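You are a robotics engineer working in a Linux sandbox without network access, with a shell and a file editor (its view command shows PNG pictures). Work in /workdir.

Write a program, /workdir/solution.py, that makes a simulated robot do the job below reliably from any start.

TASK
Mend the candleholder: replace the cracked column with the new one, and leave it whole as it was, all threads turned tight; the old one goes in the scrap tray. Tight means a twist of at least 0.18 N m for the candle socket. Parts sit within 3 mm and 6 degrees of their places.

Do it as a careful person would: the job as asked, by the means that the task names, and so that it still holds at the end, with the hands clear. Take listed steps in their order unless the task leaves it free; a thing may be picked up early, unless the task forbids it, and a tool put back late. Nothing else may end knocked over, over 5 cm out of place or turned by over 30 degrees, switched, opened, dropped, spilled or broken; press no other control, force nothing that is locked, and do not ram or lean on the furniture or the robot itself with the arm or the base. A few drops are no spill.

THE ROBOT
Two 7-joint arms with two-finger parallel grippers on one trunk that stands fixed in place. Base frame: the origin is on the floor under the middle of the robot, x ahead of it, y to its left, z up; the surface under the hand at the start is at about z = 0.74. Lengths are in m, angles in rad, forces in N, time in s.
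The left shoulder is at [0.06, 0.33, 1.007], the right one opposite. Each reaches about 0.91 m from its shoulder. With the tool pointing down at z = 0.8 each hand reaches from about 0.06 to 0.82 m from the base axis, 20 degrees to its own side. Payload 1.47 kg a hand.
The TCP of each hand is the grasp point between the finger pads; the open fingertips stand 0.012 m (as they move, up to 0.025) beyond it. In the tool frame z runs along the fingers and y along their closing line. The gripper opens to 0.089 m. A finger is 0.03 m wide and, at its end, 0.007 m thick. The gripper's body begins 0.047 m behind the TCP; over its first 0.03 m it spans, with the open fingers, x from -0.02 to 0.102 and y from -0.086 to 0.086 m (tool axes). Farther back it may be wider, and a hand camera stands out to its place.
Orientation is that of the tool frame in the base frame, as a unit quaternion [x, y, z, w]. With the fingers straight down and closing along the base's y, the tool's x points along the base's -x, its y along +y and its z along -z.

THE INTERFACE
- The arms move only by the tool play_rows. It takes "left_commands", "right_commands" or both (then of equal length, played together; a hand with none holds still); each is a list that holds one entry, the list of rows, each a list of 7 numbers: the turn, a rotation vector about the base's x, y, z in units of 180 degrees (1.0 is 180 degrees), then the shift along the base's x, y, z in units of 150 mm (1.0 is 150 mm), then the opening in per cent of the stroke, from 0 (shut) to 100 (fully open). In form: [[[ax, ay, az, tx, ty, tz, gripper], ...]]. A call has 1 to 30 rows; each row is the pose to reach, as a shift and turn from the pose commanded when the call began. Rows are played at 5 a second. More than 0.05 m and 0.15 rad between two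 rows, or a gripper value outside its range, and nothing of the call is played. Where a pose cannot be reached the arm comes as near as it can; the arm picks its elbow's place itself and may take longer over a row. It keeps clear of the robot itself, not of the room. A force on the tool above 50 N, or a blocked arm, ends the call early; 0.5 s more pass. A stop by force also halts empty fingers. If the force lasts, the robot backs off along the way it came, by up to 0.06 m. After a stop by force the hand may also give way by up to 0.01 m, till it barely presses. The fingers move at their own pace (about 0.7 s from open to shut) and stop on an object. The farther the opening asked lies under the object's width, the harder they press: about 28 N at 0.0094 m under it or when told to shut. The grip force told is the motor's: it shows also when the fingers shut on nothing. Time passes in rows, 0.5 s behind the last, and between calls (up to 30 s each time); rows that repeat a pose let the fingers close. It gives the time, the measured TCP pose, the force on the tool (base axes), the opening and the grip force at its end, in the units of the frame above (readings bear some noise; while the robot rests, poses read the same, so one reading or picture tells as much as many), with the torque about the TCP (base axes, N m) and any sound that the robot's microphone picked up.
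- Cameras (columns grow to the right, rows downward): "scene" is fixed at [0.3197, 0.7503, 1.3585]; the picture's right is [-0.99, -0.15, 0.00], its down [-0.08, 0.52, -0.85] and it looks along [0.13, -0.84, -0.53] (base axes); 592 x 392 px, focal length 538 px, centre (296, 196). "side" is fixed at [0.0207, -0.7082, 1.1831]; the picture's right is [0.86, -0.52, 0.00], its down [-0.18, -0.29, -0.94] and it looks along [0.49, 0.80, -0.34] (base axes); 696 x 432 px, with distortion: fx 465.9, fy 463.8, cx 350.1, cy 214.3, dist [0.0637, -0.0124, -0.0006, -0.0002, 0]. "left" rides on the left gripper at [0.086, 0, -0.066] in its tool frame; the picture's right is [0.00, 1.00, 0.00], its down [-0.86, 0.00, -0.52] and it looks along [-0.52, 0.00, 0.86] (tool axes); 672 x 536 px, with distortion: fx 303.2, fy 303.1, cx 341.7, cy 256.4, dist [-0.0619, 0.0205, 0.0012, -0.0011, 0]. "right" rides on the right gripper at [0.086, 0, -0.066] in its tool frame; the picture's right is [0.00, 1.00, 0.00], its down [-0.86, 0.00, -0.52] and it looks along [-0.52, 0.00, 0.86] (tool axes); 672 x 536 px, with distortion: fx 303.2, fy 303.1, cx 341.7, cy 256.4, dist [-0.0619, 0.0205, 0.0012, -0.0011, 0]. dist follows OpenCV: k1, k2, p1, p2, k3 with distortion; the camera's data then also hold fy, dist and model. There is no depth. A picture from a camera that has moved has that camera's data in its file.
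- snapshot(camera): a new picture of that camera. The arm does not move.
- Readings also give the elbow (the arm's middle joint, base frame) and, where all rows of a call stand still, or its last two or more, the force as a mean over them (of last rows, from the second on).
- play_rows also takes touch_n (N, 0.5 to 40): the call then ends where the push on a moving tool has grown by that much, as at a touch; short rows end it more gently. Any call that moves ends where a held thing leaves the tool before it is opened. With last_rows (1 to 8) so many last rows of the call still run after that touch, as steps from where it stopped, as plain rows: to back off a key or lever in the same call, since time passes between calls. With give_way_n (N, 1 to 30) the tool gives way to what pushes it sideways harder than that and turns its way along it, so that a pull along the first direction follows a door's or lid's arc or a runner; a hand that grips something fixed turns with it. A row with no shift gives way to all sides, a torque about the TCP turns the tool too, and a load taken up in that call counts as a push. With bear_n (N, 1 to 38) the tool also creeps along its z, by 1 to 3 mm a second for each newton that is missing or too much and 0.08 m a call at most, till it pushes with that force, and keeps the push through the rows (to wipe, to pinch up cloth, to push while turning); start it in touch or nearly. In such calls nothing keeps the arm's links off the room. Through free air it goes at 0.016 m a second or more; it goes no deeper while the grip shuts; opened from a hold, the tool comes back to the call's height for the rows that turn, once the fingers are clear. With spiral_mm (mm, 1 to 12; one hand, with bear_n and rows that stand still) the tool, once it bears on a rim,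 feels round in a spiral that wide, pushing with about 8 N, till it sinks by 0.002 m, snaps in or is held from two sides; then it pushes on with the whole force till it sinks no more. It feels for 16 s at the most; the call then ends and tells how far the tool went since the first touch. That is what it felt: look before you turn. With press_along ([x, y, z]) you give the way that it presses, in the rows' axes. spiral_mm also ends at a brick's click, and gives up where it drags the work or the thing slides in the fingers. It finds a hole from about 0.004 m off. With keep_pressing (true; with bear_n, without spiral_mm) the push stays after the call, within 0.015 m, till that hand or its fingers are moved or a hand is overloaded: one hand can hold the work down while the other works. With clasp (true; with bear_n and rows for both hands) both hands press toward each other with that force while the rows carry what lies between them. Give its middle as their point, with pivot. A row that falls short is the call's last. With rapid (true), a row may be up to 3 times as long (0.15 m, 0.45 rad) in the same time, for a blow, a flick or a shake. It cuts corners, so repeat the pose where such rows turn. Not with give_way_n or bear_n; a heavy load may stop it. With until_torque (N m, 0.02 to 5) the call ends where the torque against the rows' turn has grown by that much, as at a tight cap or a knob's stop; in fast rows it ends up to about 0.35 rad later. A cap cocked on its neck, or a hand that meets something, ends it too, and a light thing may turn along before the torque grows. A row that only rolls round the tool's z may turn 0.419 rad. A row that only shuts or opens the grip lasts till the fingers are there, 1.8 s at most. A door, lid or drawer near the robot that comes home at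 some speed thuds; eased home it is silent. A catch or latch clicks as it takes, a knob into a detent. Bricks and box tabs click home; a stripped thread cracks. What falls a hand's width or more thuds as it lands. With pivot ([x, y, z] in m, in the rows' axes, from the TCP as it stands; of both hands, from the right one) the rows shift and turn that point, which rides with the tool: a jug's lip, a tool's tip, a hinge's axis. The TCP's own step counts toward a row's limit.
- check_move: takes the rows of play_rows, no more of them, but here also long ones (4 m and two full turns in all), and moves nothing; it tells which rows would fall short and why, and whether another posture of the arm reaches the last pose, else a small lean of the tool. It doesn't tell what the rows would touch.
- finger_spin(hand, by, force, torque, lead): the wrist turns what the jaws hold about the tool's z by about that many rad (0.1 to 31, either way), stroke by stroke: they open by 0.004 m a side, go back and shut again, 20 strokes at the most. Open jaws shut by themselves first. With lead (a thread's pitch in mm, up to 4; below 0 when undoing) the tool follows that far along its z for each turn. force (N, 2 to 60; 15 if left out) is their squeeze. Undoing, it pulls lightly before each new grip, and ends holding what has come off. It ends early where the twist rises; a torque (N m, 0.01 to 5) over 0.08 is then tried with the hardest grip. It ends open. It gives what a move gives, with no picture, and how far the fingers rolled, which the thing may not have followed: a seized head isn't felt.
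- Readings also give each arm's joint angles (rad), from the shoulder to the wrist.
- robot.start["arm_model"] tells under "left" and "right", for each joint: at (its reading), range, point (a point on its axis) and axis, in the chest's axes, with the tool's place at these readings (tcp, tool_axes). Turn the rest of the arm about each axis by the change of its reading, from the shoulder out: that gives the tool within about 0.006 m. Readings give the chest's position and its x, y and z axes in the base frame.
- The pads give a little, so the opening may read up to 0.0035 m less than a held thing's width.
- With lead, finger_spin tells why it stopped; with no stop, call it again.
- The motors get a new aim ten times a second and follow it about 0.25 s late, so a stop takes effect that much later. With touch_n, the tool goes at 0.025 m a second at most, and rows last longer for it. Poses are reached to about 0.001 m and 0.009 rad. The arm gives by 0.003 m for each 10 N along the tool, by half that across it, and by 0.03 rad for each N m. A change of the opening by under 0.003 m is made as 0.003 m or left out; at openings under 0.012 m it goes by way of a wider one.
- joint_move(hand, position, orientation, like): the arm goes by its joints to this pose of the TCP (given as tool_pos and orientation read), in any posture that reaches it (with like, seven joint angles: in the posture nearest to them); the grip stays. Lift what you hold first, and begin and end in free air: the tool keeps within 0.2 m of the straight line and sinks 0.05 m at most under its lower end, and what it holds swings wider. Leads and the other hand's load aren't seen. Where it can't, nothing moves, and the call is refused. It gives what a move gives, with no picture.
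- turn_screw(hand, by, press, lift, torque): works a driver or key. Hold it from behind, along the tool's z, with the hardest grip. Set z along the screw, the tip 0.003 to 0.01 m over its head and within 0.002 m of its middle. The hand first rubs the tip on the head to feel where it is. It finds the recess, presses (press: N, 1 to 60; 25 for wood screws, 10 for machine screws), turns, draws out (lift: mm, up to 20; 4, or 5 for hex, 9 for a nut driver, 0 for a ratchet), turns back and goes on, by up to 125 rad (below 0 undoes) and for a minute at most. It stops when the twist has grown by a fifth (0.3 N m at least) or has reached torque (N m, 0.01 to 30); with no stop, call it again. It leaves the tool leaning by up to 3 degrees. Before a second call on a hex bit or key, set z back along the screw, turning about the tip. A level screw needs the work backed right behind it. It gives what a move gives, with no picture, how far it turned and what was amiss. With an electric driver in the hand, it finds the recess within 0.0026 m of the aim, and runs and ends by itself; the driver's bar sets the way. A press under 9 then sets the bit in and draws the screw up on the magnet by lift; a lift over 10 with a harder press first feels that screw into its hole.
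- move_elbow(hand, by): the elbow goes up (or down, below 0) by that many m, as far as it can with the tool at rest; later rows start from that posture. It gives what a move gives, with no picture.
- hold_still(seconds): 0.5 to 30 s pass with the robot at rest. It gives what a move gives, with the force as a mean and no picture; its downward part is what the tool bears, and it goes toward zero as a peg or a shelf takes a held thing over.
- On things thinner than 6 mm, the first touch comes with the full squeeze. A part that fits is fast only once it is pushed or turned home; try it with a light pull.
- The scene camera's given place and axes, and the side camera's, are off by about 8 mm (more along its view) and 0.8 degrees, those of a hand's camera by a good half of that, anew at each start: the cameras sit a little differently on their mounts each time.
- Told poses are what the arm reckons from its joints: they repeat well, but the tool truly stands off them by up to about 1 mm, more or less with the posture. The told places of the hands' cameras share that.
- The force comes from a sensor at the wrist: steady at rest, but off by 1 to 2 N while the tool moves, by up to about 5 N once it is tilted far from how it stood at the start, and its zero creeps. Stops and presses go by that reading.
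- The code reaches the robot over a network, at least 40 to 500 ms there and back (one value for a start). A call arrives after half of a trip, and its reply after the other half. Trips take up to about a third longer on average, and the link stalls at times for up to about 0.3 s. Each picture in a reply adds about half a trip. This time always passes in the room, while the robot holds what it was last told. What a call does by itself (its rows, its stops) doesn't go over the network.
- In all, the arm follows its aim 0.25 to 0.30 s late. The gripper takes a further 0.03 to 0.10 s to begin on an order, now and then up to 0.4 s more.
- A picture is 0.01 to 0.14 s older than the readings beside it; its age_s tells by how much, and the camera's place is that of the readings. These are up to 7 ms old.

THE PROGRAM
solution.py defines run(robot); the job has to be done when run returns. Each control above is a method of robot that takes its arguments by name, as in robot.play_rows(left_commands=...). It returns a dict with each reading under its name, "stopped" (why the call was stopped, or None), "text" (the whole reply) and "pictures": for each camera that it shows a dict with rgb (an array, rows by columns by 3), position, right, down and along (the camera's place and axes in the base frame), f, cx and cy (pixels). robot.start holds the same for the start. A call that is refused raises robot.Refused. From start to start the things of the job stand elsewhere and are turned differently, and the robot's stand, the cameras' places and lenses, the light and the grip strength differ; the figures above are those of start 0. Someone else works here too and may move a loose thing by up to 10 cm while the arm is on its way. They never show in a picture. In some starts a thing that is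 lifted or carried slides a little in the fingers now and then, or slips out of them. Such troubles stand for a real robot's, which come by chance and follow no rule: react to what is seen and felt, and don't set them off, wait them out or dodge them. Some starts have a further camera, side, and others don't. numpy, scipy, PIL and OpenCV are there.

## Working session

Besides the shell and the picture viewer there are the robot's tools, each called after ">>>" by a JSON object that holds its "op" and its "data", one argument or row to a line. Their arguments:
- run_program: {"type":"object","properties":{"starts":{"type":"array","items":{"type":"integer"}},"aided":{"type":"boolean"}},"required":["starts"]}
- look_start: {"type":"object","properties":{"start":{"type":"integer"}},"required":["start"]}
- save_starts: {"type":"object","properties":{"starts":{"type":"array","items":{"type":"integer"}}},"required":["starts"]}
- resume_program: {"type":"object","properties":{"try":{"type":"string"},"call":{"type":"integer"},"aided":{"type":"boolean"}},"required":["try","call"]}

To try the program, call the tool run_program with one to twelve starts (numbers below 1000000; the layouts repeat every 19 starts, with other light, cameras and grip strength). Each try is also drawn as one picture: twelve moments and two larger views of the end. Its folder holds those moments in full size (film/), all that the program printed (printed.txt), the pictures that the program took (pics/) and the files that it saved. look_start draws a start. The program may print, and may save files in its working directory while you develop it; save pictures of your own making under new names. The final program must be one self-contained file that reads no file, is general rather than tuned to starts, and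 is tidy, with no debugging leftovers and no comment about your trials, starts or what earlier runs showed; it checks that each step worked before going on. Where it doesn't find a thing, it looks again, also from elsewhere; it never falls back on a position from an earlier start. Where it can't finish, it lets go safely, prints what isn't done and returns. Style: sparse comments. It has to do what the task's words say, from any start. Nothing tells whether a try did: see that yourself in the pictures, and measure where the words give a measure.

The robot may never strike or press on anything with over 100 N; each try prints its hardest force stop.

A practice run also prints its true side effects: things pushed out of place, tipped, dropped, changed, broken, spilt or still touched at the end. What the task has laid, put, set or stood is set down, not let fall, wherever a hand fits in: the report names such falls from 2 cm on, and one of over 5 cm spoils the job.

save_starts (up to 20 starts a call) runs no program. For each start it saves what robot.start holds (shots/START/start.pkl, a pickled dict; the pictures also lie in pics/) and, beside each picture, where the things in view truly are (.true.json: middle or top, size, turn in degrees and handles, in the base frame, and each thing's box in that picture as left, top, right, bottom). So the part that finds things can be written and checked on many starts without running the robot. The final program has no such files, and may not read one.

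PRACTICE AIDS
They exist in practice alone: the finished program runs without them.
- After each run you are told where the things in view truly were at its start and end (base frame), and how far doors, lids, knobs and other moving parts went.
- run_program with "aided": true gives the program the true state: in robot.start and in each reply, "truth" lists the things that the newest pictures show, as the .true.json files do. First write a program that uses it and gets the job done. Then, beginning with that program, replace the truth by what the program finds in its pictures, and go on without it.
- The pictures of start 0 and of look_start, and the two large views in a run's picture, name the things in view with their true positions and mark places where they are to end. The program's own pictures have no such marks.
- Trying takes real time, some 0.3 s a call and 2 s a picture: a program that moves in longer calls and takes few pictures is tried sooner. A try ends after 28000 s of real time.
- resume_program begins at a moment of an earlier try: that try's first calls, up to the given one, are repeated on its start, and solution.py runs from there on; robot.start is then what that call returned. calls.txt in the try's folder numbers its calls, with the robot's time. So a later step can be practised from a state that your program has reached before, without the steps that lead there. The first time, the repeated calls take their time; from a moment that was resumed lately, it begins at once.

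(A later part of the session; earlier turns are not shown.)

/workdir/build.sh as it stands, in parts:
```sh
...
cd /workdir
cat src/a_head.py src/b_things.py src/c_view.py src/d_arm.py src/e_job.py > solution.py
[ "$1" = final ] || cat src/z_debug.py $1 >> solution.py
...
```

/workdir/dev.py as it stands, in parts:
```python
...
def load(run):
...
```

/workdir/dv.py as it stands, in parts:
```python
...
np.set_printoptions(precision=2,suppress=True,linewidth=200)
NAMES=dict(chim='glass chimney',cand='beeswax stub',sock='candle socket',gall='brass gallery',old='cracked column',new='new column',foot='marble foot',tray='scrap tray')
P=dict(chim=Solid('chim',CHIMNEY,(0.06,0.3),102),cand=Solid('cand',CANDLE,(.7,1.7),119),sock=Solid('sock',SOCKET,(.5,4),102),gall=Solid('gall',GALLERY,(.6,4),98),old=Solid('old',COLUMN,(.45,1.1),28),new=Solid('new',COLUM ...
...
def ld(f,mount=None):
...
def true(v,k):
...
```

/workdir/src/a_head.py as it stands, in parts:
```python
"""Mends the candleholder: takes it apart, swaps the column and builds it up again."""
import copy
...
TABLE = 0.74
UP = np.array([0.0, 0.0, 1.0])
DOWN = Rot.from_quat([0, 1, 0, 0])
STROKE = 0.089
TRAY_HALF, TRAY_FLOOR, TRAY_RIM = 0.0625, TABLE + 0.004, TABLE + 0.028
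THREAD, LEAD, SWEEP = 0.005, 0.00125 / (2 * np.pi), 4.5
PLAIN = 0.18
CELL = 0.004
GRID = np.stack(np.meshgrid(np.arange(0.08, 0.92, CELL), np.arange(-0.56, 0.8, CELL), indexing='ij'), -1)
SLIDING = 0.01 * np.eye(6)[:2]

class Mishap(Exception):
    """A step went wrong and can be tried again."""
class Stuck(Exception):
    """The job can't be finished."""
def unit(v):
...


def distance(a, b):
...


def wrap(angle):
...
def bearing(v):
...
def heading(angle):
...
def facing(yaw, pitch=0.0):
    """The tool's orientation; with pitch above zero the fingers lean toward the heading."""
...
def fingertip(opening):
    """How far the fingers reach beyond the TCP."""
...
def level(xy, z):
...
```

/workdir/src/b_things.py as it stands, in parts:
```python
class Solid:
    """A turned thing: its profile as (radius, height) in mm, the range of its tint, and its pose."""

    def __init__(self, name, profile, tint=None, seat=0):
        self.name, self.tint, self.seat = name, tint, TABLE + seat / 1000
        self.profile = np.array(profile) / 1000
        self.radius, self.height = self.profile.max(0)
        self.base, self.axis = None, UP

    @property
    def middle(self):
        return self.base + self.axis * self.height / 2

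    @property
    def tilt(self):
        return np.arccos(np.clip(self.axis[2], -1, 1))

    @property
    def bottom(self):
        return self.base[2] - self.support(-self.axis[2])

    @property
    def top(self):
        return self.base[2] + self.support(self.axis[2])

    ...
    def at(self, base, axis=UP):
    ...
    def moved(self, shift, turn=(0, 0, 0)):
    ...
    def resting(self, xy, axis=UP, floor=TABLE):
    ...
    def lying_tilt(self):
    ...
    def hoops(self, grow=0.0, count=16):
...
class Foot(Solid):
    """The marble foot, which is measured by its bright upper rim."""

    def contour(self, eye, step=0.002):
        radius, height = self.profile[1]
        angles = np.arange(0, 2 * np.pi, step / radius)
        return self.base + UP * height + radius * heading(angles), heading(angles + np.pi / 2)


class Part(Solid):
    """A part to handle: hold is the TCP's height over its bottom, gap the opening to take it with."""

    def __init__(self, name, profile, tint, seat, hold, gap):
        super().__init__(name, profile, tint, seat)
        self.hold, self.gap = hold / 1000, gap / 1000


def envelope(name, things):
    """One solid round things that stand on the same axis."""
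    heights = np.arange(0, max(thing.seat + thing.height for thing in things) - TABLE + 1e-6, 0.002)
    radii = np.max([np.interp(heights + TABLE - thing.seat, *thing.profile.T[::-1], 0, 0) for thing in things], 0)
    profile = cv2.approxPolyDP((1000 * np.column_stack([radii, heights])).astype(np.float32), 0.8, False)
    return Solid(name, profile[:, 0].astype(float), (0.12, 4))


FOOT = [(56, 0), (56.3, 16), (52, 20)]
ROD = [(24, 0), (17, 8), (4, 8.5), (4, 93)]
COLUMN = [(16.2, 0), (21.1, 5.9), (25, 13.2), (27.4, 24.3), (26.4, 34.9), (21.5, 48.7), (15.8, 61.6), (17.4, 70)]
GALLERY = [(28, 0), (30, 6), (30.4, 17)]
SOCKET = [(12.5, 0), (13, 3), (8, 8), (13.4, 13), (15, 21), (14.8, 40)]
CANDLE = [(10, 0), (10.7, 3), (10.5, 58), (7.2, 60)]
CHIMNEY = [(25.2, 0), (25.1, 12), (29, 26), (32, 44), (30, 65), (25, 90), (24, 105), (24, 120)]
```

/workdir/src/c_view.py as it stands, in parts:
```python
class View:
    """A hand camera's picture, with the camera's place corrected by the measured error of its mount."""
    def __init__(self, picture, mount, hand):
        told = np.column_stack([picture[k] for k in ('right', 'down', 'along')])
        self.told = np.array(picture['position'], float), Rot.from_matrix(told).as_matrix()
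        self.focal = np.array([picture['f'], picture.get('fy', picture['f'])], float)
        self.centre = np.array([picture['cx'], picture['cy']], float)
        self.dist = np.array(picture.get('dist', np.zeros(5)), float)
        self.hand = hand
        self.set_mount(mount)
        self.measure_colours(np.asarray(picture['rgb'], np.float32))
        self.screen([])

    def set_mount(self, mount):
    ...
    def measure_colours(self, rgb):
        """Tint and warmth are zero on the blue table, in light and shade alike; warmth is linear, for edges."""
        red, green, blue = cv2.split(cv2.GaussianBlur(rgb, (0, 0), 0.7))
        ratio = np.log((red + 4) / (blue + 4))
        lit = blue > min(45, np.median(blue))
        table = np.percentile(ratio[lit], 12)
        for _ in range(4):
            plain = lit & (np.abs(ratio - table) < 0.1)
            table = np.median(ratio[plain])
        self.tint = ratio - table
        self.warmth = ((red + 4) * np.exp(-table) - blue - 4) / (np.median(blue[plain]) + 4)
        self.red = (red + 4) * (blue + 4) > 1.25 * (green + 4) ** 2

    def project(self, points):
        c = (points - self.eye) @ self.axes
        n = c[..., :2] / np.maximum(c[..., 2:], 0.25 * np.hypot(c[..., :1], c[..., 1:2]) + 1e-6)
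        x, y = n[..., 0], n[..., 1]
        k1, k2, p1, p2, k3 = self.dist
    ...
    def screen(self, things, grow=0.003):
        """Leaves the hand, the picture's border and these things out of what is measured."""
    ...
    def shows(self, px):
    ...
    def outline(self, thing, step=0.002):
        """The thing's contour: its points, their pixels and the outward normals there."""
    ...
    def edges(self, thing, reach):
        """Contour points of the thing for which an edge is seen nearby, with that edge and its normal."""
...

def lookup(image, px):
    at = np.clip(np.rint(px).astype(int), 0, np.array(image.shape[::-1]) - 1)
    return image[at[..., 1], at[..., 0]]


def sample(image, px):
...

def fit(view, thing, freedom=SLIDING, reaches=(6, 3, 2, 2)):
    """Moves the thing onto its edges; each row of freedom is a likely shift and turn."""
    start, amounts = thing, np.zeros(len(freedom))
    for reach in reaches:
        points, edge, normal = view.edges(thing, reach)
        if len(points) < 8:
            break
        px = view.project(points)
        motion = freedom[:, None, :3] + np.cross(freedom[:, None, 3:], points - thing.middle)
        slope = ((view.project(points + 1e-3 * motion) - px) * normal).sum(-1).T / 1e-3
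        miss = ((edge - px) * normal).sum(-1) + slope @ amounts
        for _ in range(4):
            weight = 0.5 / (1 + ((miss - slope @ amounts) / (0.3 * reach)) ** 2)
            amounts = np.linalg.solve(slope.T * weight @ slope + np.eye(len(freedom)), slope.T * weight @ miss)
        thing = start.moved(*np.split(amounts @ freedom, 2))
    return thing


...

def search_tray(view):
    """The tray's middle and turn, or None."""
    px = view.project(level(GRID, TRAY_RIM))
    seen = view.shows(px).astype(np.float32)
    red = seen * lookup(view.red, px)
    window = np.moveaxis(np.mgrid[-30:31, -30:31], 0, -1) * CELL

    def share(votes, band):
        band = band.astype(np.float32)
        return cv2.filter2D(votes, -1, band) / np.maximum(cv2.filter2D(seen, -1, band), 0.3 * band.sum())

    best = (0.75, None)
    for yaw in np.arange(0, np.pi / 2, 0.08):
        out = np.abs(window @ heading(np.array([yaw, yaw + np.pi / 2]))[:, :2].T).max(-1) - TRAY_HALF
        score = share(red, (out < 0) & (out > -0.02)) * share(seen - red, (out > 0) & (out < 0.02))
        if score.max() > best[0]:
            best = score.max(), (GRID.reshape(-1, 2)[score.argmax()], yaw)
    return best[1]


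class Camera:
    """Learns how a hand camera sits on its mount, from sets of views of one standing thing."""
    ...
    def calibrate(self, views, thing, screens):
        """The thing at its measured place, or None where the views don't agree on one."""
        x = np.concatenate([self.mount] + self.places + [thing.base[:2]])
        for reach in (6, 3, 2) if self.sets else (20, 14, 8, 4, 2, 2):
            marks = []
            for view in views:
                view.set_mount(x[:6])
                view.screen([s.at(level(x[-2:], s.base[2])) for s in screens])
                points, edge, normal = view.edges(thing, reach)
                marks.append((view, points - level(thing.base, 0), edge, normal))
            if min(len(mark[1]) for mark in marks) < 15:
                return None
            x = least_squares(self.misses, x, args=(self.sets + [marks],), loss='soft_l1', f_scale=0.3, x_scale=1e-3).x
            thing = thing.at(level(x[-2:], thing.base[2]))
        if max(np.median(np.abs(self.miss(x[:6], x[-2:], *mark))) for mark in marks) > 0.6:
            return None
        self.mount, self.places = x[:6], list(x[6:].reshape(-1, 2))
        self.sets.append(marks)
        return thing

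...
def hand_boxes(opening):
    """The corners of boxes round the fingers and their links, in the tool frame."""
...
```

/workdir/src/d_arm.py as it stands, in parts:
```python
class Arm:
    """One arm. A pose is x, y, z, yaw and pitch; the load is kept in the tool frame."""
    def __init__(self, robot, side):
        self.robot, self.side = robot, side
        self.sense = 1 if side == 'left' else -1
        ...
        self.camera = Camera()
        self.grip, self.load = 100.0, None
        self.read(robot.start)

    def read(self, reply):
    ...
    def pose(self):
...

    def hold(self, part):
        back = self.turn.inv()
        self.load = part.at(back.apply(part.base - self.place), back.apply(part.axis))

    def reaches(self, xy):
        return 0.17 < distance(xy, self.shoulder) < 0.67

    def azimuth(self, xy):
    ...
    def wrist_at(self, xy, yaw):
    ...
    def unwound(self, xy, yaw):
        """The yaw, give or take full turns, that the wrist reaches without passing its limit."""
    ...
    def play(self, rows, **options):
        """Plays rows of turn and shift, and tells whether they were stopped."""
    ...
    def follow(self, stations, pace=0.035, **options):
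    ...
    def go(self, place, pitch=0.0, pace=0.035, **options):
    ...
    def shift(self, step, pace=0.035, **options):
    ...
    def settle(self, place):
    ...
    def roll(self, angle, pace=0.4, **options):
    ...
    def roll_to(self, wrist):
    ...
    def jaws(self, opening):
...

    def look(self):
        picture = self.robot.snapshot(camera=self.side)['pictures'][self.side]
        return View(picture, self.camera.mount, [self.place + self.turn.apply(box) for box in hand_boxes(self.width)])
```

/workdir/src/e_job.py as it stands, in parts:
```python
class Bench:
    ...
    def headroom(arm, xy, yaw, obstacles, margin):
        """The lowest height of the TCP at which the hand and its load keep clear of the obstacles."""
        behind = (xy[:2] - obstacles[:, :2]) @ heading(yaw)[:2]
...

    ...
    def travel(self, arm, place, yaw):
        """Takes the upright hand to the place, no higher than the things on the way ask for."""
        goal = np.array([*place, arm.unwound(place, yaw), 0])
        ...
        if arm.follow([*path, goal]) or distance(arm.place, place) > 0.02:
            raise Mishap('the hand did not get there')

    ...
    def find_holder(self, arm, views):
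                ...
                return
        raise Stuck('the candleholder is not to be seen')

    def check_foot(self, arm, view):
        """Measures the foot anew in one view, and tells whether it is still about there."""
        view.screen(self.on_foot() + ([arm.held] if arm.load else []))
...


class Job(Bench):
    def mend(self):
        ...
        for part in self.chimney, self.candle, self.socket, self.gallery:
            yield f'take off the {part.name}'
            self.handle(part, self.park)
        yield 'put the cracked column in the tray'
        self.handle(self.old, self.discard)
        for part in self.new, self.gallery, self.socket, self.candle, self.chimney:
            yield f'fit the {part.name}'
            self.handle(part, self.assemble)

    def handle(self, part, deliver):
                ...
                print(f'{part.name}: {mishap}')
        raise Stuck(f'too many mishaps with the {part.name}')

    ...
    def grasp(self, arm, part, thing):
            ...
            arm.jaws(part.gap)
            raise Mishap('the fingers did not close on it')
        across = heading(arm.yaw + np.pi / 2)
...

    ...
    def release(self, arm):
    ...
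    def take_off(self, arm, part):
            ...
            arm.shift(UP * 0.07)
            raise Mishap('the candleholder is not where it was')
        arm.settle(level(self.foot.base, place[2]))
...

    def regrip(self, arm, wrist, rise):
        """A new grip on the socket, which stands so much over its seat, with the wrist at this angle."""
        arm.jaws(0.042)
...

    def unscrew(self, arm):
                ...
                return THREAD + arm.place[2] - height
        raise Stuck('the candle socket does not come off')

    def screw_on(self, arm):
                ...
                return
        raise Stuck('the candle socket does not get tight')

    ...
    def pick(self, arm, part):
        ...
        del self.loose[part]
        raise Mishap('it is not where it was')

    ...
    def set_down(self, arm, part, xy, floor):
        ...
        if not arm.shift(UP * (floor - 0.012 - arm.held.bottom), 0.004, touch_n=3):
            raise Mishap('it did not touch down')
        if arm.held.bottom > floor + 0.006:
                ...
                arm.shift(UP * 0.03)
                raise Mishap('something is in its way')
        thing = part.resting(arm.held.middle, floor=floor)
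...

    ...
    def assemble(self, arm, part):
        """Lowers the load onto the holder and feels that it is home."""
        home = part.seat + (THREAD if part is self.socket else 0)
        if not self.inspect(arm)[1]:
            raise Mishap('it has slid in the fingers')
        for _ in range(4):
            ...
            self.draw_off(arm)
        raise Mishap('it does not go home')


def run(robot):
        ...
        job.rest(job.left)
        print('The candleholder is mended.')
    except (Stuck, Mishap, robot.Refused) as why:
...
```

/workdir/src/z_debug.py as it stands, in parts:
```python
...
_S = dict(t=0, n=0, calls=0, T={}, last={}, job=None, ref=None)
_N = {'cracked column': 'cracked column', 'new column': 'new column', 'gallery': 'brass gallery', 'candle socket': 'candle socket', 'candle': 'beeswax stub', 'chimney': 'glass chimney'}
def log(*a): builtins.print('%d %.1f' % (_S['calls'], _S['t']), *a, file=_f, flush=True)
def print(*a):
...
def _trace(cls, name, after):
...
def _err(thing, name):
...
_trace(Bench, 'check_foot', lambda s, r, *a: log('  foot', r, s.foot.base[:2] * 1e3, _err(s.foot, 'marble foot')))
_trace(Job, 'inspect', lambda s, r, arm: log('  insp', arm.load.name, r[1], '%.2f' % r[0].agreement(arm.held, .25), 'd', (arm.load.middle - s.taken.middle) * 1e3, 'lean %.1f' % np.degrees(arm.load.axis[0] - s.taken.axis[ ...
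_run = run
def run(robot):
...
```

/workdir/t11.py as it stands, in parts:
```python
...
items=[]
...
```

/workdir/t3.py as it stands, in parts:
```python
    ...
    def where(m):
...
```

View /workdir/v/s.jpg

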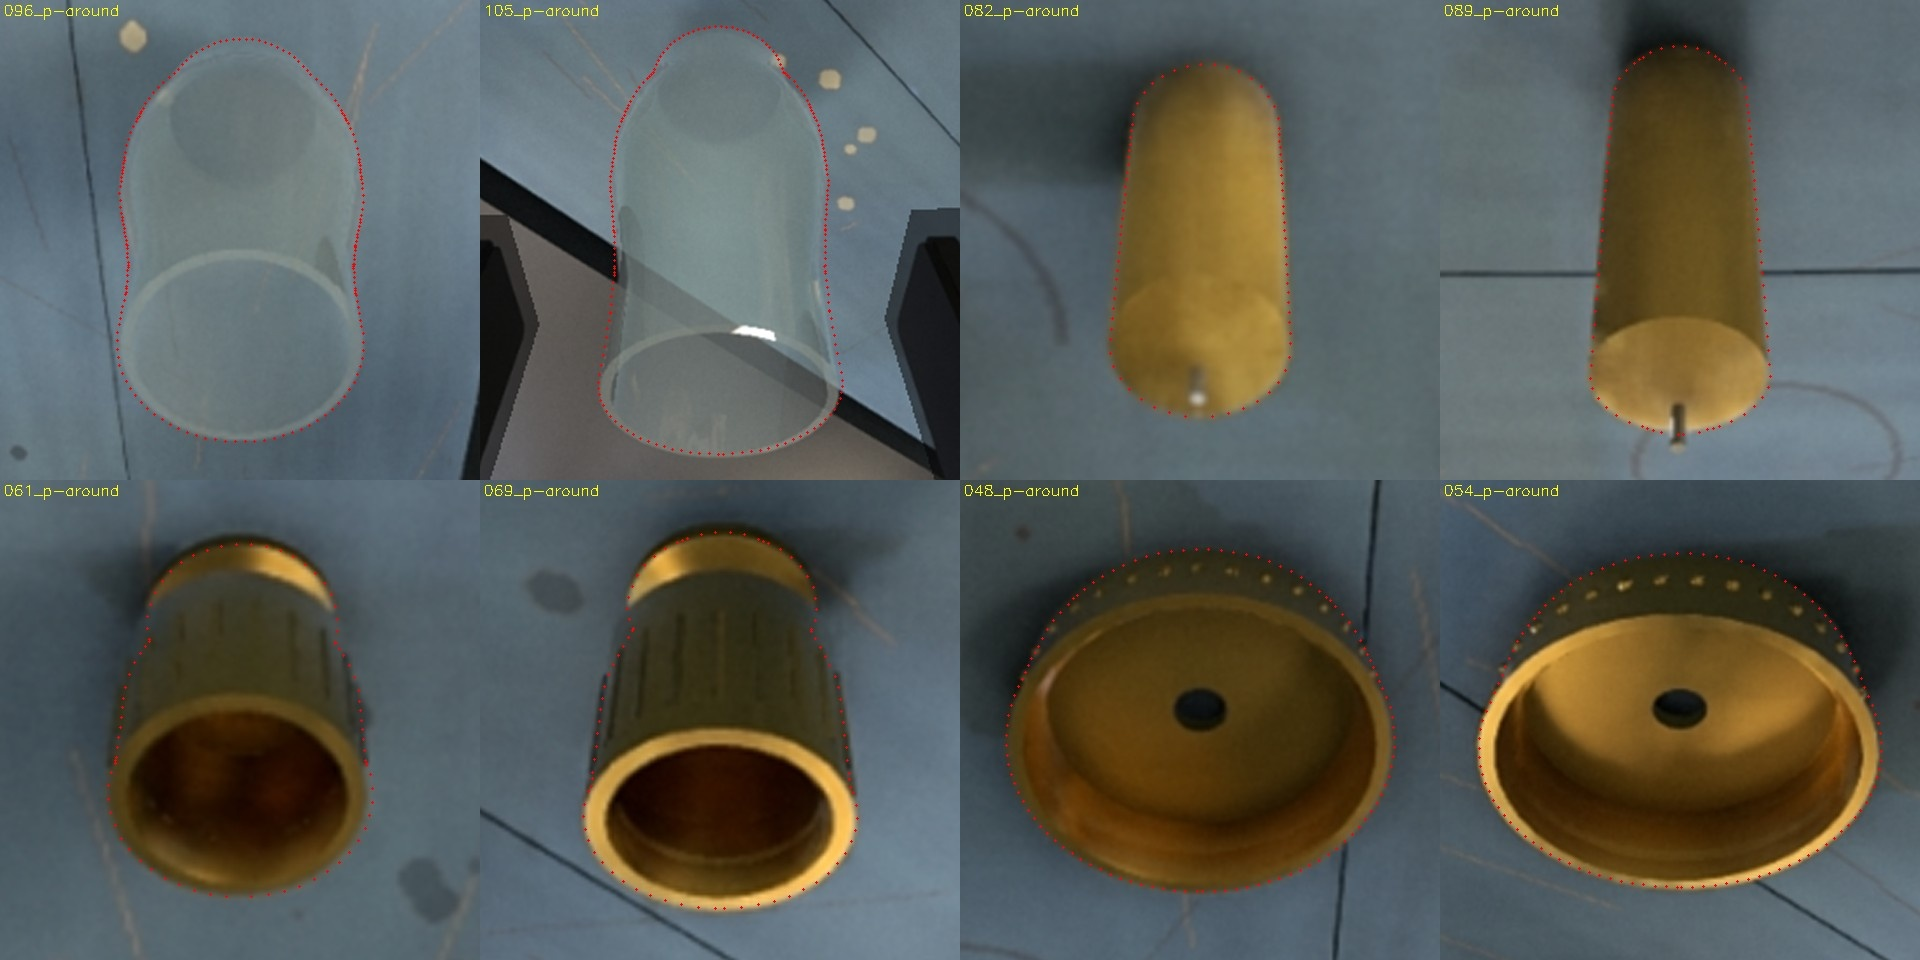

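```bash
cd /workdir && python t11.py chim "[(25,0),(25,12),(28,22),(31,33),(31.7,45),(30,60),(25.8,78),(23,92),(22,105),(22.8,120)]" | head -1 & cat > t12.py <<'E'
from dv import *
for r in('runs/014_start2','runs/014_start8'):
    fs=sorted(glob.glob(r+'/snap_*.pkl')); final=np.array(pickle.load(open(fs[-1],'rb'))['mount'])
    V=[ld(f,np.zeros(6)) for f in fs[:9]]
    sv=[v for v in V if 'look_outs' in v.tag]; hv=[v for v in V if 'sight' in v.tag]; at=[v for v in V if v.tag.endswith('take_off')]
    scr=[P[k].at([0,0,P[k].seat]) for k in('rod','old','gall','sock','cand','chim')]
    def err(m):
        v=V[-1];o=[]
        for d in(0,.05,.1):
            q=v.p+v.R.apply([0,0,d]); v.set_mount(final);a=v.project(q);v.set_mount(m);o.append((v.project(q)-a)*np.linalg.norm(q-v.eye)/.303)
        return np.round(o,1).tolist()
    for name,sets in dict(h3=[hv[:3]],sv=[sv+hv[:3]],h5=[hv[:3],hv[3:]],svat=[sv+hv[:3],hv[3:]+at]).items():
        c=Camera();f=true(hv[0],'foot').moved([.004,.004,0])
        for s in sets: f=c.calibrate(s,f,scr) or f
        print(r[-1],name,len(c.sets),c.mount[:3]*1e3,np.degrees(c.mount[3:]),err(c.mount))
    print('final',final[:3]*1e3,np.degrees(final[3:]),err(np.zeros(6)))
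E
cd /workdir; python t12.py; wait
```

```text
2 h3 1 [ 2.05  4.89 -5.18] [1.26 0.09 0.68] [[0.1, -6.1], [0.1, -5.5], [0.2, -4.5]]
2 sv 1 [ 1.52 -5.46 -7.8 ] [-0.57  0.25  0.49] [[0.4, -0.5], [0.3, -0.3], [0.3, -0.2]]
2 h5 2 [ 3.3   3.11 -5.49] [ 0.95 -0.47  1.99] [[0.8, -5.0], [0.7, -4.5], [0.5, -3.7]]
2 svat 2 [ 1.93 -5.68 -7.62] [-0.58  0.21  0.47] [[0.0, -0.2], [0.0, -0.1], [0.0, -0.1]]
final [ 2.23 -5.57 -7.1 ] [-0.52  0.12  0.64] [[1.9, -1.6], [2.2, -3.3], [2.6, -4.1]]
8 h3 1 [ 2.73  3.43 -4.37] [1.32 0.74 0.39] [[0.3, -4.4], [0.3, -3.9], [0.2, -3.2]]
8 sv 1 [ 4.11 -3.4  -5.95] [0.12 0.5  0.39] [[-0.5, -0.6], [-0.4, -0.4], [-0.3, -0.3]]
8 h5 2 [ 4.04  4.08 -4.03] [1.44 0.26 1.28] [[0.5, -4.6], [0.4, -4.1], [0.3, -3.3]]
8 svat 2 [ 4.14 -3.57 -5.86] [0.11 0.5  0.39] [[-0.6, -0.4], [-0.4, -0.2], [-0.3, -0.2]]
final [ 9.25 -3.41 -5.17] [ 0.08 -1.24  3.52] [[4.3, -1.9], [4.8, -3.4], [5.4, -4.4]]
chim res 0.54 1.54 [(25.2, 0.0), (25.0, 11.8), (27.8, 21.8), (30.8, 33.1), (31.8, 45.4), (30.7, 60.2), (26.3, 77.9), (23.4, 91.7), (22.2, 104.7), (23.0, 120.0)] [-0.46 -0.62  0.11  0.14]
```

```bash
cd /workdir && python - <<'E'
s=open('src/b_things.py').read()
a=s.index('GALLERY =')
s=s[:a]+'''GALLERY = [(28.3, 0), (29.5, 4), (30.7, 17)]
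SOCKET = [(11.5, 0), (13.1, 3), (8, 7.5), (8, 11), (12.4, 12.2), (14.8, 22), (14.7, 37), (15.1, 40)]
CANDLE = [(9.1, 0), (11.1, 4), (10.6, 56.8)]
CHIMNEY = [(25.2, 0), (25, 12), (27.8, 22), (30.8, 33), (31.8, 45), (30.7, 60), (26.3, 78), (23.4, 92), (22.2, 105),
           (23, 120)]


'''
a=s.index('class Part');b=s.index('def envelope')
s=s[:a]+'''class Part(Solid):
    """A part to handle. Heights over its bottom, in mm: hold for the TCP while it stands, waist for the pads while
    it lies, and mark for a dark spot, with its radius, that tells its ends apart. Gap is the opening to take it."""

    def __init__(self, name, profile, tint, seat, hold, waist, gap, mark=None):
        super().__init__(name, profile, tint, seat)
        self.hold, self.waist, self.gap = hold / 1000, waist / 1000, gap / 1000
        self.mark = mark and np.array(mark) / 1000

    @property
    def upright(self):
        return self.tilt < 0.5

    def attitudes(self):
        tilt = self.lying_tilt()
        return [UP, -UP, *(np.sin(tilt) * heading(np.arange(0, 2 * np.pi, np.pi / 12)) + np.cos(tilt) * UP)]

    def grip_place(self, yaw, pitch=0.0):
        """Where the TCP goes to take the part as it rests."""
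        if self.upright:
            return self.base + UP * self.hold
        waist = self.base + self.axis * (self.waist if self.tilt < 2.5 else min(self.waist, 0.025))
        depth = min(0.016, (waist[2] - self.bottom - 0.002 - 0.015 * np.sin(pitch)) / np.cos(pitch))
        return waist - facing(yaw, pitch).apply([0, 0, fingertip(2 * self.radius) - depth])

    def span(self, opening):
        """How wide the part, given in the tool frame, is between the pads."""
        heights = np.linspace(0, self.height, 60)
        x, _, z = (self.base + heights[:, None] * self.axis).T
        radii = np.interp(heights, *self.profile.T[::-1])
        return 2 * radii[(np.abs(x) < 0.017) & (z < fingertip(opening) + 0.001)].max(initial=0)


'''+s[b:]
open('src/b_things.py','w').write(s)

s=open('src/c_view.py').read()
s=s.replace('''        self.tint = ratio - table
        self.warmth = ((red + 4) * np.exp(-table) - blue - 4) / (np.median(blue[plain]) + 4)
        self.red = (red + 4) * (blue + 4) > 1.25 * (green + 4) ** 2
''','''        self.red = (red + 4) * (blue + 4) > 1.25 * (green + 4) ** 2
        backdrop = ndimage.binary_opening(self.red, np.ones((9, 9))) & (green > 25)
        self.tint = np.where(backdrop, 0, ratio - table)
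        self.warmth = np.where(backdrop, 0, (red + 4) * np.exp(-table) - blue - 4) / (np.median(blue[plain]) + 4)
        self.grey = red + green + blue + 12
''').replace("are zero on the blue table, in light and shade alike; warmth is linear, for edges.","are zero on the blue table, in light and shade, and in the tray; warmth is linear.")
s=s.replace('''

def lookup''','''
    def darkness(self, part):
        """How much darker than its surroundings the place of the part's mark is."""
        spot = part.base + part.axis * part.mark[0]
        size = 2 * int(2 * part.mark[1] * self.focal[0] / np.linalg.norm(spot - self.eye)) + 3
        around = ndimage.grey_closing(self.grey, size)
        return np.mean(sample(1 - self.grey / around, self.project(spot + part.axis * np.array([[-0.001], [0], [0.001]]))))


def lookup''')
a=s.index('def fit(');b=s.index('def search_tray')
s=s[:a]+'''def fit(views, thing, freedom=SLIDING, reaches=(6, 3, 2, 2)):
    """Moves the thing onto its edges; each row of freedom is a likely shift and turn."""
    start, amounts = thing, np.zeros(len(freedom))
    for reach in reaches:
        slopes, misses = [], []
        for view in views:
            points, edge, normal = view.edges(thing, reach)
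            px = view.project(points)
            motion = freedom[:, None, :3] + np.cross(freedom[:, None, 3:], points - thing.middle)
            slopes.append(((view.project(points + 1e-3 * motion) - px) * normal).sum(-1).T / 1e-3)
            misses.append(((edge - px) * normal).sum(-1))
        slope = np.vstack(slopes)
        if len(slope) < 8:
            break
        miss = np.concatenate(misses) + slope @ amounts
        for _ in range(4):
            weight = 0.5 / (1 + ((miss - slope @ amounts) / (0.3 * reach)) ** 2)
            amounts = np.linalg.solve(slope.T * weight @ slope + np.eye(len(freedom)), slope.T * weight @ miss)
        thing = start.moved(*np.split(amounts @ freedom, 2))
    return thing


def agreement(views, thing, least=0.7):
    return np.mean([view.agreement(thing, least) for view in views])


def search(views, thing, near, radius, axes=(UP,)):
    """The best place on the table for the thing within the radius, in any of these attitudes, and its agreement."""
    cells = GRID[::3, ::3].reshape(-1, 2)
    cells = cells[distance(cells, near) < radius]
    around = level(cells, TABLE)[:, None] + (max(thing.radius, thing.height / 2) + 0.02) * heading(np.arange(0, 6.2, 0.4))
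    likely = np.zeros(len(cells), bool)
    for view in views:
        px = view.project(level(cells, TABLE + min(thing.radius, thing.height / 2)))
        tint = lookup(view.tint, px)
        alone = np.mean(lookup(view.tint, view.project(around)) < PLAIN, 1) > 0.35
        likely |= view.shows(px) & (tint > thing.tint[0]) & (tint < thing.tint[1]) & alone
    steps = level(np.mgrid[-8:9, -8:9].reshape(2, -1).T * 0.0022, 0)
    found = []
    for seed, axis in itertools.product(np.unique(np.round(cells[likely] / 0.024), axis=0) * 0.024, axes):
        guess = thing.resting(seed, axis)
        scores = sum(view.agreement(guess, 0.7, view.project(guess.middle + steps) - view.project(guess.middle))
                     for view in views)
        found.append((scores.max(), guess.moved(steps[scores.argmax()])))
    found = [fit(views, guess) for _, guess in sorted(found, key=lambda f: -f[0])[:5 + len(axes) // 3]]
    return max(((guess, agreement(views, guess)) for guess in found), key=lambda f: f[1], default=(None, 0.0))


def right_way_round(views, part):
    """The part as found or end for end, whichever its outline and mark speak for."""
    twin = fit(views, part.resting(part.middle, part.axis * [-1, -1, 1] if abs(part.axis[2]) < 0.5 else -part.axis))

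    def merit(guess):
        mark = 0 if part.mark is None else np.mean([view.darkness(guess) for view in views])
        return agreement(views, guess) + mark

    return max(part, twin, key=merit)


'''+s[b:]
s=s.replace('''                marks.append((view, points - level(thing.base, 0), edge, normal))
            if min(len(mark[1]) for mark in marks) < 15:
                return None
''','''                if len(points) > 25:
                    marks.append((view, points - level(thing.base, 0), edge, normal))
                elif view in views[-2:]:
                    return None
''').replace("thing = thing.at(level(x[-2:], thing.base[2]))","thing = thing.at(level(x[-2:], thing.base[2]), thing.axis)").replace("for mark in marks) > 0.6:","for mark in marks) > 0.8:")
open('src/c_view.py','w').write(s)
s=open('src/a_head.py').read()
s=s.replace("SLIDING = 0.01 * np.eye(6)[:2]","SLIDING = np.diag([0.01, 0.01, 0, 0, 0, 0.15])[[0, 1, 5]]")
open('src/a_head.py','w').write(s)
s=open('src/d_arm.py').read()
s=s.replace('''    def hold(self, part):
        back = self.turn.inv()
        self.load = part.at(back.apply(part.base - self.place), back.apply(part.axis))
''','''    @property
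    def drop(self):
        return self.place[2] - self.held.bottom

    def in_hand(self, part):
        back = self.turn.inv()
        return part.at(back.apply(part.base - self.place), back.apply(part.axis))
''').replace("self.grip, self.load = 100.0, None","self.grip = 100.0\n        self.load = self.taken = None").replace("0.17 < distance(xy, self.shoulder) < 0.67","0.15 < distance(xy, self.shoulder) < REACH")
s=s.replace('''    def look(self):
        picture = self.robot.snapshot(camera=self.side)['pictures'][self.side]
        return View(picture, self.camera.mount, [self.place + self.turn.apply(box) for box in hand_boxes(self.width)])
''','''    def release(self):
        self.load = None
        self.jaws(self.width + 0.018)
        self.shift(self.turn.apply([0, 0, -0.065]))

    def look(self, screens=()):
        picture = self.robot.snapshot(camera=self.side)['pictures'][self.side]
        view = View(picture, self.camera.mount, [self.place + self.turn.apply(box) for box in hand_boxes(self.width)])
        view.screen(screens)
        return view
''')
open('src/d_arm.py','w').write(s)
s=open('src/c_view.py').read()
s=s.replace("np.float32))\n        self.screen([])\n","np.float32))\n");open('src/c_view.py','w').write(s)
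s=open('src/a_head.py').read()
s=s.replace("STROKE = 0.089","STROKE, REACH = 0.089, 0.68");open('src/a_head.py','w').write(s)
E
cat > src/e_bench.py <<'E'
class Bench:
    """What is known of the table and the things on it, and how a hand moves and looks among them."""

    def __init__(self, robot):
        self.left, self.right = Arm(robot, 'left'), Arm(robot, 'right')
        self.foot = Foot('marble foot', FOOT, (0.3, 0.8))
        self.rod = Solid('rod', ROD, seat=20)
        self.old = Part('cracked column', COLUMN, (0.45, 1.1), seat=28, hold=39, waist=28, gap=85)
        self.new = Part('new column', COLUMN, (0.2, 0.5), seat=28, hold=39, waist=28, gap=85)
        self.gallery = Part('gallery', GALLERY, (0.6, 4), seat=98, hold=24, waist=8, gap=85, mark=(2, 4.5))
        self.socket = Part('candle socket', SOCKET, (0.5, 4), seat=102, hold=44, waist=28, gap=50)
        self.candle = Part('candle', CANDLE, (0.7, 1.7), seat=119, hold=52, waist=32, gap=50, mark=(60, 1))
        self.chimney = Part('chimney', CHIMNEY, (0.06, 0.3), seat=102, hold=103, waist=100, gap=89)
        self.stack = [self.old, self.gallery, self.socket, self.candle, self.chimney]
        self.loose = {}
        self.tray = None
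        self.bare = np.zeros(GRID.shape[:2], bool)
        self.room, self.clutter = np.zeros(GRID.shape[:2]), np.zeros((0, 3))

    def holder(self):
        return envelope('candleholder', [self.foot, self.rod] + self.stack).at(self.foot.base)

    def on_foot(self):
        return [thing.at(level(self.foot.base, thing.seat)) for thing in [self.rod] + self.stack]

    def things(self, but=None):
        loose = [thing for part, thing in self.loose.items() if part is not but]
        return loose if but is self.foot else loose + [self.holder()]

    def obstacles(self, but=None):
        angles = np.arange(0, 2 * np.pi, 0.15)
        rim = heading(angles + self.tray[1]) * TRAY_HALF / np.abs(heading(angles)).max(1)[:, None]
        points = [thing.hoops().reshape(-1, 3) for thing in self.things(but)]
        return np.vstack(points + [self.clutter, level(self.tray[0], TRAY_RIM) + rim])

    def chart(self, views):
        """Notes where the table is bare; whatever else is unknown counts as rising steeply."""
        for view in views:
            px = view.project(level(GRID, TABLE))
            self.bare |= view.shows(px) & (np.abs(lookup(view.tint, px)) < 0.7 * PLAIN)
        for thing in self.things():
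            self.bare |= distance(GRID, thing.middle) < thing.radius + 0.03
        self.bare |= distance(GRID, self.tray[0]) < 1.7 * TRAY_HALF
        unknown = ndimage.binary_opening(~self.bare, np.ones((5, 5)))
        unknown[[0, -1]] = unknown[:, [0, -1]] = True
        self.room = CELL * ndimage.distance_transform_edt(~unknown)
        tops = TABLE + np.minimum(0.01 + 2.5 * CELL * ndimage.distance_transform_edt(unknown), 0.27)
        self.clutter = np.dstack([GRID, tops])[::3, ::3][unknown[::3, ::3]]

    def clearance(self, spots, but=None):
        """How far each spot is from the nearest thing, with low things counted as farther off."""
        gaps = [lookup(self.room, (spots - GRID[0, 0])[..., ::-1] / CELL) + 0.035, distance(spots, self.tray[0]) - 0.065]
        for thing in self.things(but):
            gaps.append(distance(spots, thing.middle) - max(thing.radius, np.sin(thing.tilt) * thing.height / 2))
        return np.min(gaps, 0)

    def free_spot(self, part, arms):
        """The place next to the holder where these arms can set a part down and take it again."""
        spots = GRID[::4, ::4].reshape(-1, 2)
        cost = distance(spots, self.foot.base) + 10 * np.maximum(0.115 - self.clearance(spots, part), 0)
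        for arm in arms:
            cost += 10 * (np.abs(distance(spots, arm.shoulder) - 0.43) > 0.18)
        return spots[cost.argmin()]

    def roomy_spot(self, arm, part):
        """A place where the hand can lean far over, both toward the shoulder and away from it."""
        spots = GRID[::4, ::4].reshape(-1, 2)
        spots = spots[(np.abs(distance(spots, arm.shoulder) - 0.49) < 0.05) & (spots[:, 1] * arm.sense > -0.05)]
        outward = unit(spots - arm.shoulder)
        room = np.min([self.clearance(spots + outward * step, part) for step in (-0.2, -0.1, 0, 0.06)], 0)
        return spots[np.argmax(np.minimum(room, 0.16) - 0.02 * distance(spots, self.foot.base))]

    @staticmethod
    def headroom(arm, xy, yaw, obstacles, margin, opening):
        """The lowest height of the TCP at which the hand and its load keep clear of the obstacles."""
        behind = (xy[:2] - obstacles[:, :2]) @ heading(yaw)[:2]
        across = np.abs((xy[:2] - obstacles[:, :2]) @ heading(yaw + np.pi / 2)[:2])
        boxes = [(-0.022, 0.112, 0.086, -0.045), (-0.015, 0.015, opening / 2 + 0.012, fingertip(opening))]
        if arm.load:
            corners = arm.load.hoops().reshape(-1, 3)
            boxes.append((corners[:, 0].min(), corners[:, 0].max(), *corners[:, 1:].max(0)))
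        return max(obstacles[(behind > front - margin) & (behind < back + margin) & (across < half + margin), 2]
                   .max(initial=0) + drop + margin for front, back, half, drop in boxes)

    def choose_yaw(self, arm, place, but=None, options=None):
        """The first option, of yaw and opening, that leaves the hand room at this place; else the least cramped."""
        if options is None:
            options = [(arm.sense * np.pi / 2 + np.radians(a), arm.width) for a in sorted(range(-165, 181, 15), key=abs)]
        obstacles = self.obstacles(but)
        options = [option for option in options if abs(arm.wrist_at(place, option[0])) < 2.6]
        for margin in (0.025, 0.012, 0.003):
            needs = [self.headroom(arm, place, yaw, obstacles, margin, opening) for yaw, opening in options]
            if min(needs) < place[2]:
                return options[np.argmax(np.array(needs) < place[2])]
        return options[np.argmin(needs)]

    def travel(self, arm, place, yaw):
        """Takes the upright hand to the place, no higher than the things on the way ask for."""
        goal = np.array([*place, arm.unwound(place, yaw), 0])
        length = distance(place, arm.place)
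        path = np.linspace(arm.pose, goal, int(max(length / 0.02, abs(goal[3] - arm.yaw) / 0.12)) + 2)
        obstacles = self.obstacles()
        needs = np.array([self.headroom(arm, pose, pose[3], obstacles, 0.022, arm.width) for pose in path])
        run = np.linspace(0, length, len(path))
        path[:, 2] = np.maximum(path[:, 2], (needs - 1.5 * np.abs(run - run[:, None])).max(1))
        path[1:-1, 2] = ndimage.maximum_filter1d(path[:, 2], 3)[1:-1]
        if arm.follow([*path, goal]) or distance(arm.place, place) > 0.025:
            raise Mishap('the hand did not get there')

    @staticmethod
    def overfly(arm, place, yaw):
        """Goes high over everything to the place."""
        height = 1.03 + (arm.drop if arm.load else 0.02)
        arm.follow([np.array([*level(arm.place, max(arm.place[2], height)), arm.yaw, 0]),
                    np.array([*level(place, max(place[2], height)), arm.unwound(place, yaw), 0])])

    def rest(self, arm):
        self.overfly(arm, np.array([0.25, 0.42 * arm.sense, 1.12]), arm.sense * np.pi / 2)

    def look_outs(self, arm):
        """Views of the whole table, one after the other."""
        for x, y, yaw in [(0.5, 0.2, np.pi), (0.42, -0.05, np.pi), (0.42, 0, 4.5), (0.42, 0.1, 0.4), (0.42, 0.4, 1.9)]:
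            self.overfly(arm, np.array([x, y * arm.sense, 1.12]), yaw * arm.sense)
            yield arm.look([arm.held] if arm.load else [])

    def circle(self, arm, thing, count):
        """Views of the thing from above it, with the wrist turned by even steps."""
        obstacles = self.obstacles()
        height = max(self.headroom(arm, thing.middle, yaw, obstacles, 0.02, arm.width) for yaw in np.arange(0, 6.2, 0.3))
        wrists = np.linspace(2.1, -2.1, 3) if count == 3 else np.pi + np.clip(
            arm.wrist_at(thing.middle, arm.sense * np.pi / 2), -2.4, -0.7) - np.array([0, np.pi])
        self.travel(arm, level(thing.middle, max(height, thing.top + 0.045)),
                    arm.azimuth(thing.middle) + arm.sense * (wrists[0] + np.pi))
        views = [arm.look()]
        for wrist in wrists[1:]:
            arm.roll_to(wrist)
            views.append(arm.look())
        return views

    def survey(self):
        """Finds the holder, the new column and the tray, and measures the left camera on the holder's foot."""
        self.rest(self.right)
        holder = envelope('candleholder', [self.foot, self.rod] + self.stack)
        for _ in range(3):
            best, views = {holder: (None, 0.6), self.new: (None, 0.75)}, []
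            for view in self.look_outs(self.left):
                views.append(view)
                self.tray = search_tray(view) or self.tray
                for thing in best:
                    best[thing] = max(best[thing], search([view], thing, (0.45, 0.1), 0.6), key=lambda found: found[1])
                if len(views) > 1 and self.tray and all(found for found, _ in best.values()):
                    break
            else:
                continue
            self.foot.base, self.loose[self.new] = best[holder][0].base, best[self.new][0]
            self.chart(views)
            if self.measure_foot(views + self.circle(self.left, self.holder(), 3)):
                return
        raise Stuck('the candleholder, the new column and the tray were not all made out')

    def measure_foot(self, views):
        foot = self.left.camera.calibrate(views, self.foot, self.on_foot())
        if foot:
            self.foot.base = foot.base
            self.chart(views)
        return foot is not None

    def sight_holder(self):
        """Hovers over the holder and measures its foot from opposite sides."""
        views = self.circle(self.left, self.holder(), 2)
        if not self.measure_foot(views):
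            self.find_holder(views)
            raise Mishap('the candleholder is not where it was')

    def check_foot(self, view):
        """Measures the foot anew in one view, and tells whether it is still about there."""
        view.screen(self.on_foot() + ([self.left.held] if self.left.load else []))
        foot = fit([view], self.foot)
        points, edge, normal = view.edges(foot, 2)
        sharp = np.abs(((edge - view.project(points)) * normal).sum(1)) < 0.8
        if sharp.sum() < max(30, 0.6 * view.shows(view.outline(foot)[1]).sum()):
            return False
        self.foot.base = foot.base
        return True

    def find_holder(self, views):
        for view in itertools.chain(views, self.look_outs(self.left)):
            view.screen([self.left.held] if self.left.load else [])
            found, score = search([view], self.holder(), self.foot.base, 0.18)
            if score > 0.6:
                self.foot.base = found.base
                return
        raise Stuck('the candleholder is not to be seen')

    def find_tray(self, arm, view):
        view.screen([arm.held] + self.things())
        for view in itertools.chain([view], self.look_outs(arm)):
            tray = search_tray(view)
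            if tray:
                self.tray = tray
                return
        raise Stuck('the tray is not to be seen')

    def on_seat(self, view, part):
        """Whether the view shows the part where it belongs on the holder."""
        seated = part.at(level(self.foot.base, part.seat))
        return max(view.agreement(fit([view], seated.moved(UP * rise), 0.1 * SLIDING), 0.2)
                   for rise in (0, THREAD)) > 0.65

    def find(self, arm, part, near):
        """Looks for a part that is not where it was: back on the holder, or anywhere on the table."""
        def nearby():
            for yaw in 0.5 * np.pi, 1.5 * np.pi, np.pi:
                self.overfly(arm, level(near + unit(arm.shoulder - near) * max(distance(near, arm.shoulder) - 0.55, 0), 0), yaw)
                yield arm.look()

        arm.go(level(arm.place, max(arm.place[2], 1.0)), arm.pitch)
        arm.jaws(STROKE)
        for view in itertools.chain(nearby(), self.look_outs(arm)):
            view.screen(self.things())
            if distance(near, self.foot.base) < 0.08 and self.on_seat(view, part):
                self.stack.append(part)
                return
            thing, score = search([view], part, near, 0.7, part.attitudes())
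            if score > 0.7 and self.identify(arm, part, thing):
                return
        raise Stuck(f'the {part.name} is not to be seen')

    def identify(self, arm, part, thing):
        """Makes out from close by how the part rests; one beyond reach is left to the other arm."""
        self.loose[part] = thing
        if not arm.reaches(thing.middle):
            return True
        views = self.circle(arm, thing, 3)
        for view in views:
            view.screen(self.things(part))
        thing, score = search(views, part, thing.middle, 0.05, part.attitudes())
        del self.loose[part]
        if score > 0.6:
            self.loose[part] = right_way_round(views, thing)
        return part in self.loose


E
cat > src/f_job.py <<'E'
class Job(Bench):
    """The steps of the repair."""

    def __init__(self, robot):
        super().__init__(robot)
        self.arm = self.left
        self.steps = [(f'take off the {part.name}', part, self.park) for part in self.stack[:0:-1]]
        self.steps.append(('put the cracked column in the tray', self.old, self.discard))
        self.steps += [(f'fit the {part.name}', part, self.assemble) for part in [self.new] + self.stack[1:]]

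    def mend(self):
        self.survey()
        while self.steps:
            self.handle(*self.steps[0][1:])
            self.steps.pop(0)

    def handle(self, part, deliver):
        """Takes the part from wherever it is and delivers it, going on from what is found after each mishap."""
        for _ in range(16):
            try:
                if self.arm.load:
                    self.park(part)
                elif part not in self.stack and part not in self.loose:
                    self.find(self.arm, part, self.arm.place[:2])
                elif self.fetch(part, deliver):
                    return deliver(part)
            except Mishap as mishap:
                print(f'Trouble with the {part.name}: {mishap}.')
        raise Stuck(f'too many mishaps with the {part.name}')

    def fetch(self, part, deliver):
        """Gets the part into the hand that will deliver it, or a step nearer to that; tells which."""
        if part in self.stack:
            self.use(self.left)
            self.take_off(part)
            return deliver != self.discard or self.left.reaches(self.tray_spot(self.left))
        thing = self.loose[part]
        needed = self.right if deliver == self.discard and not self.left.reaches(self.tray_spot(self.left)) else self.left
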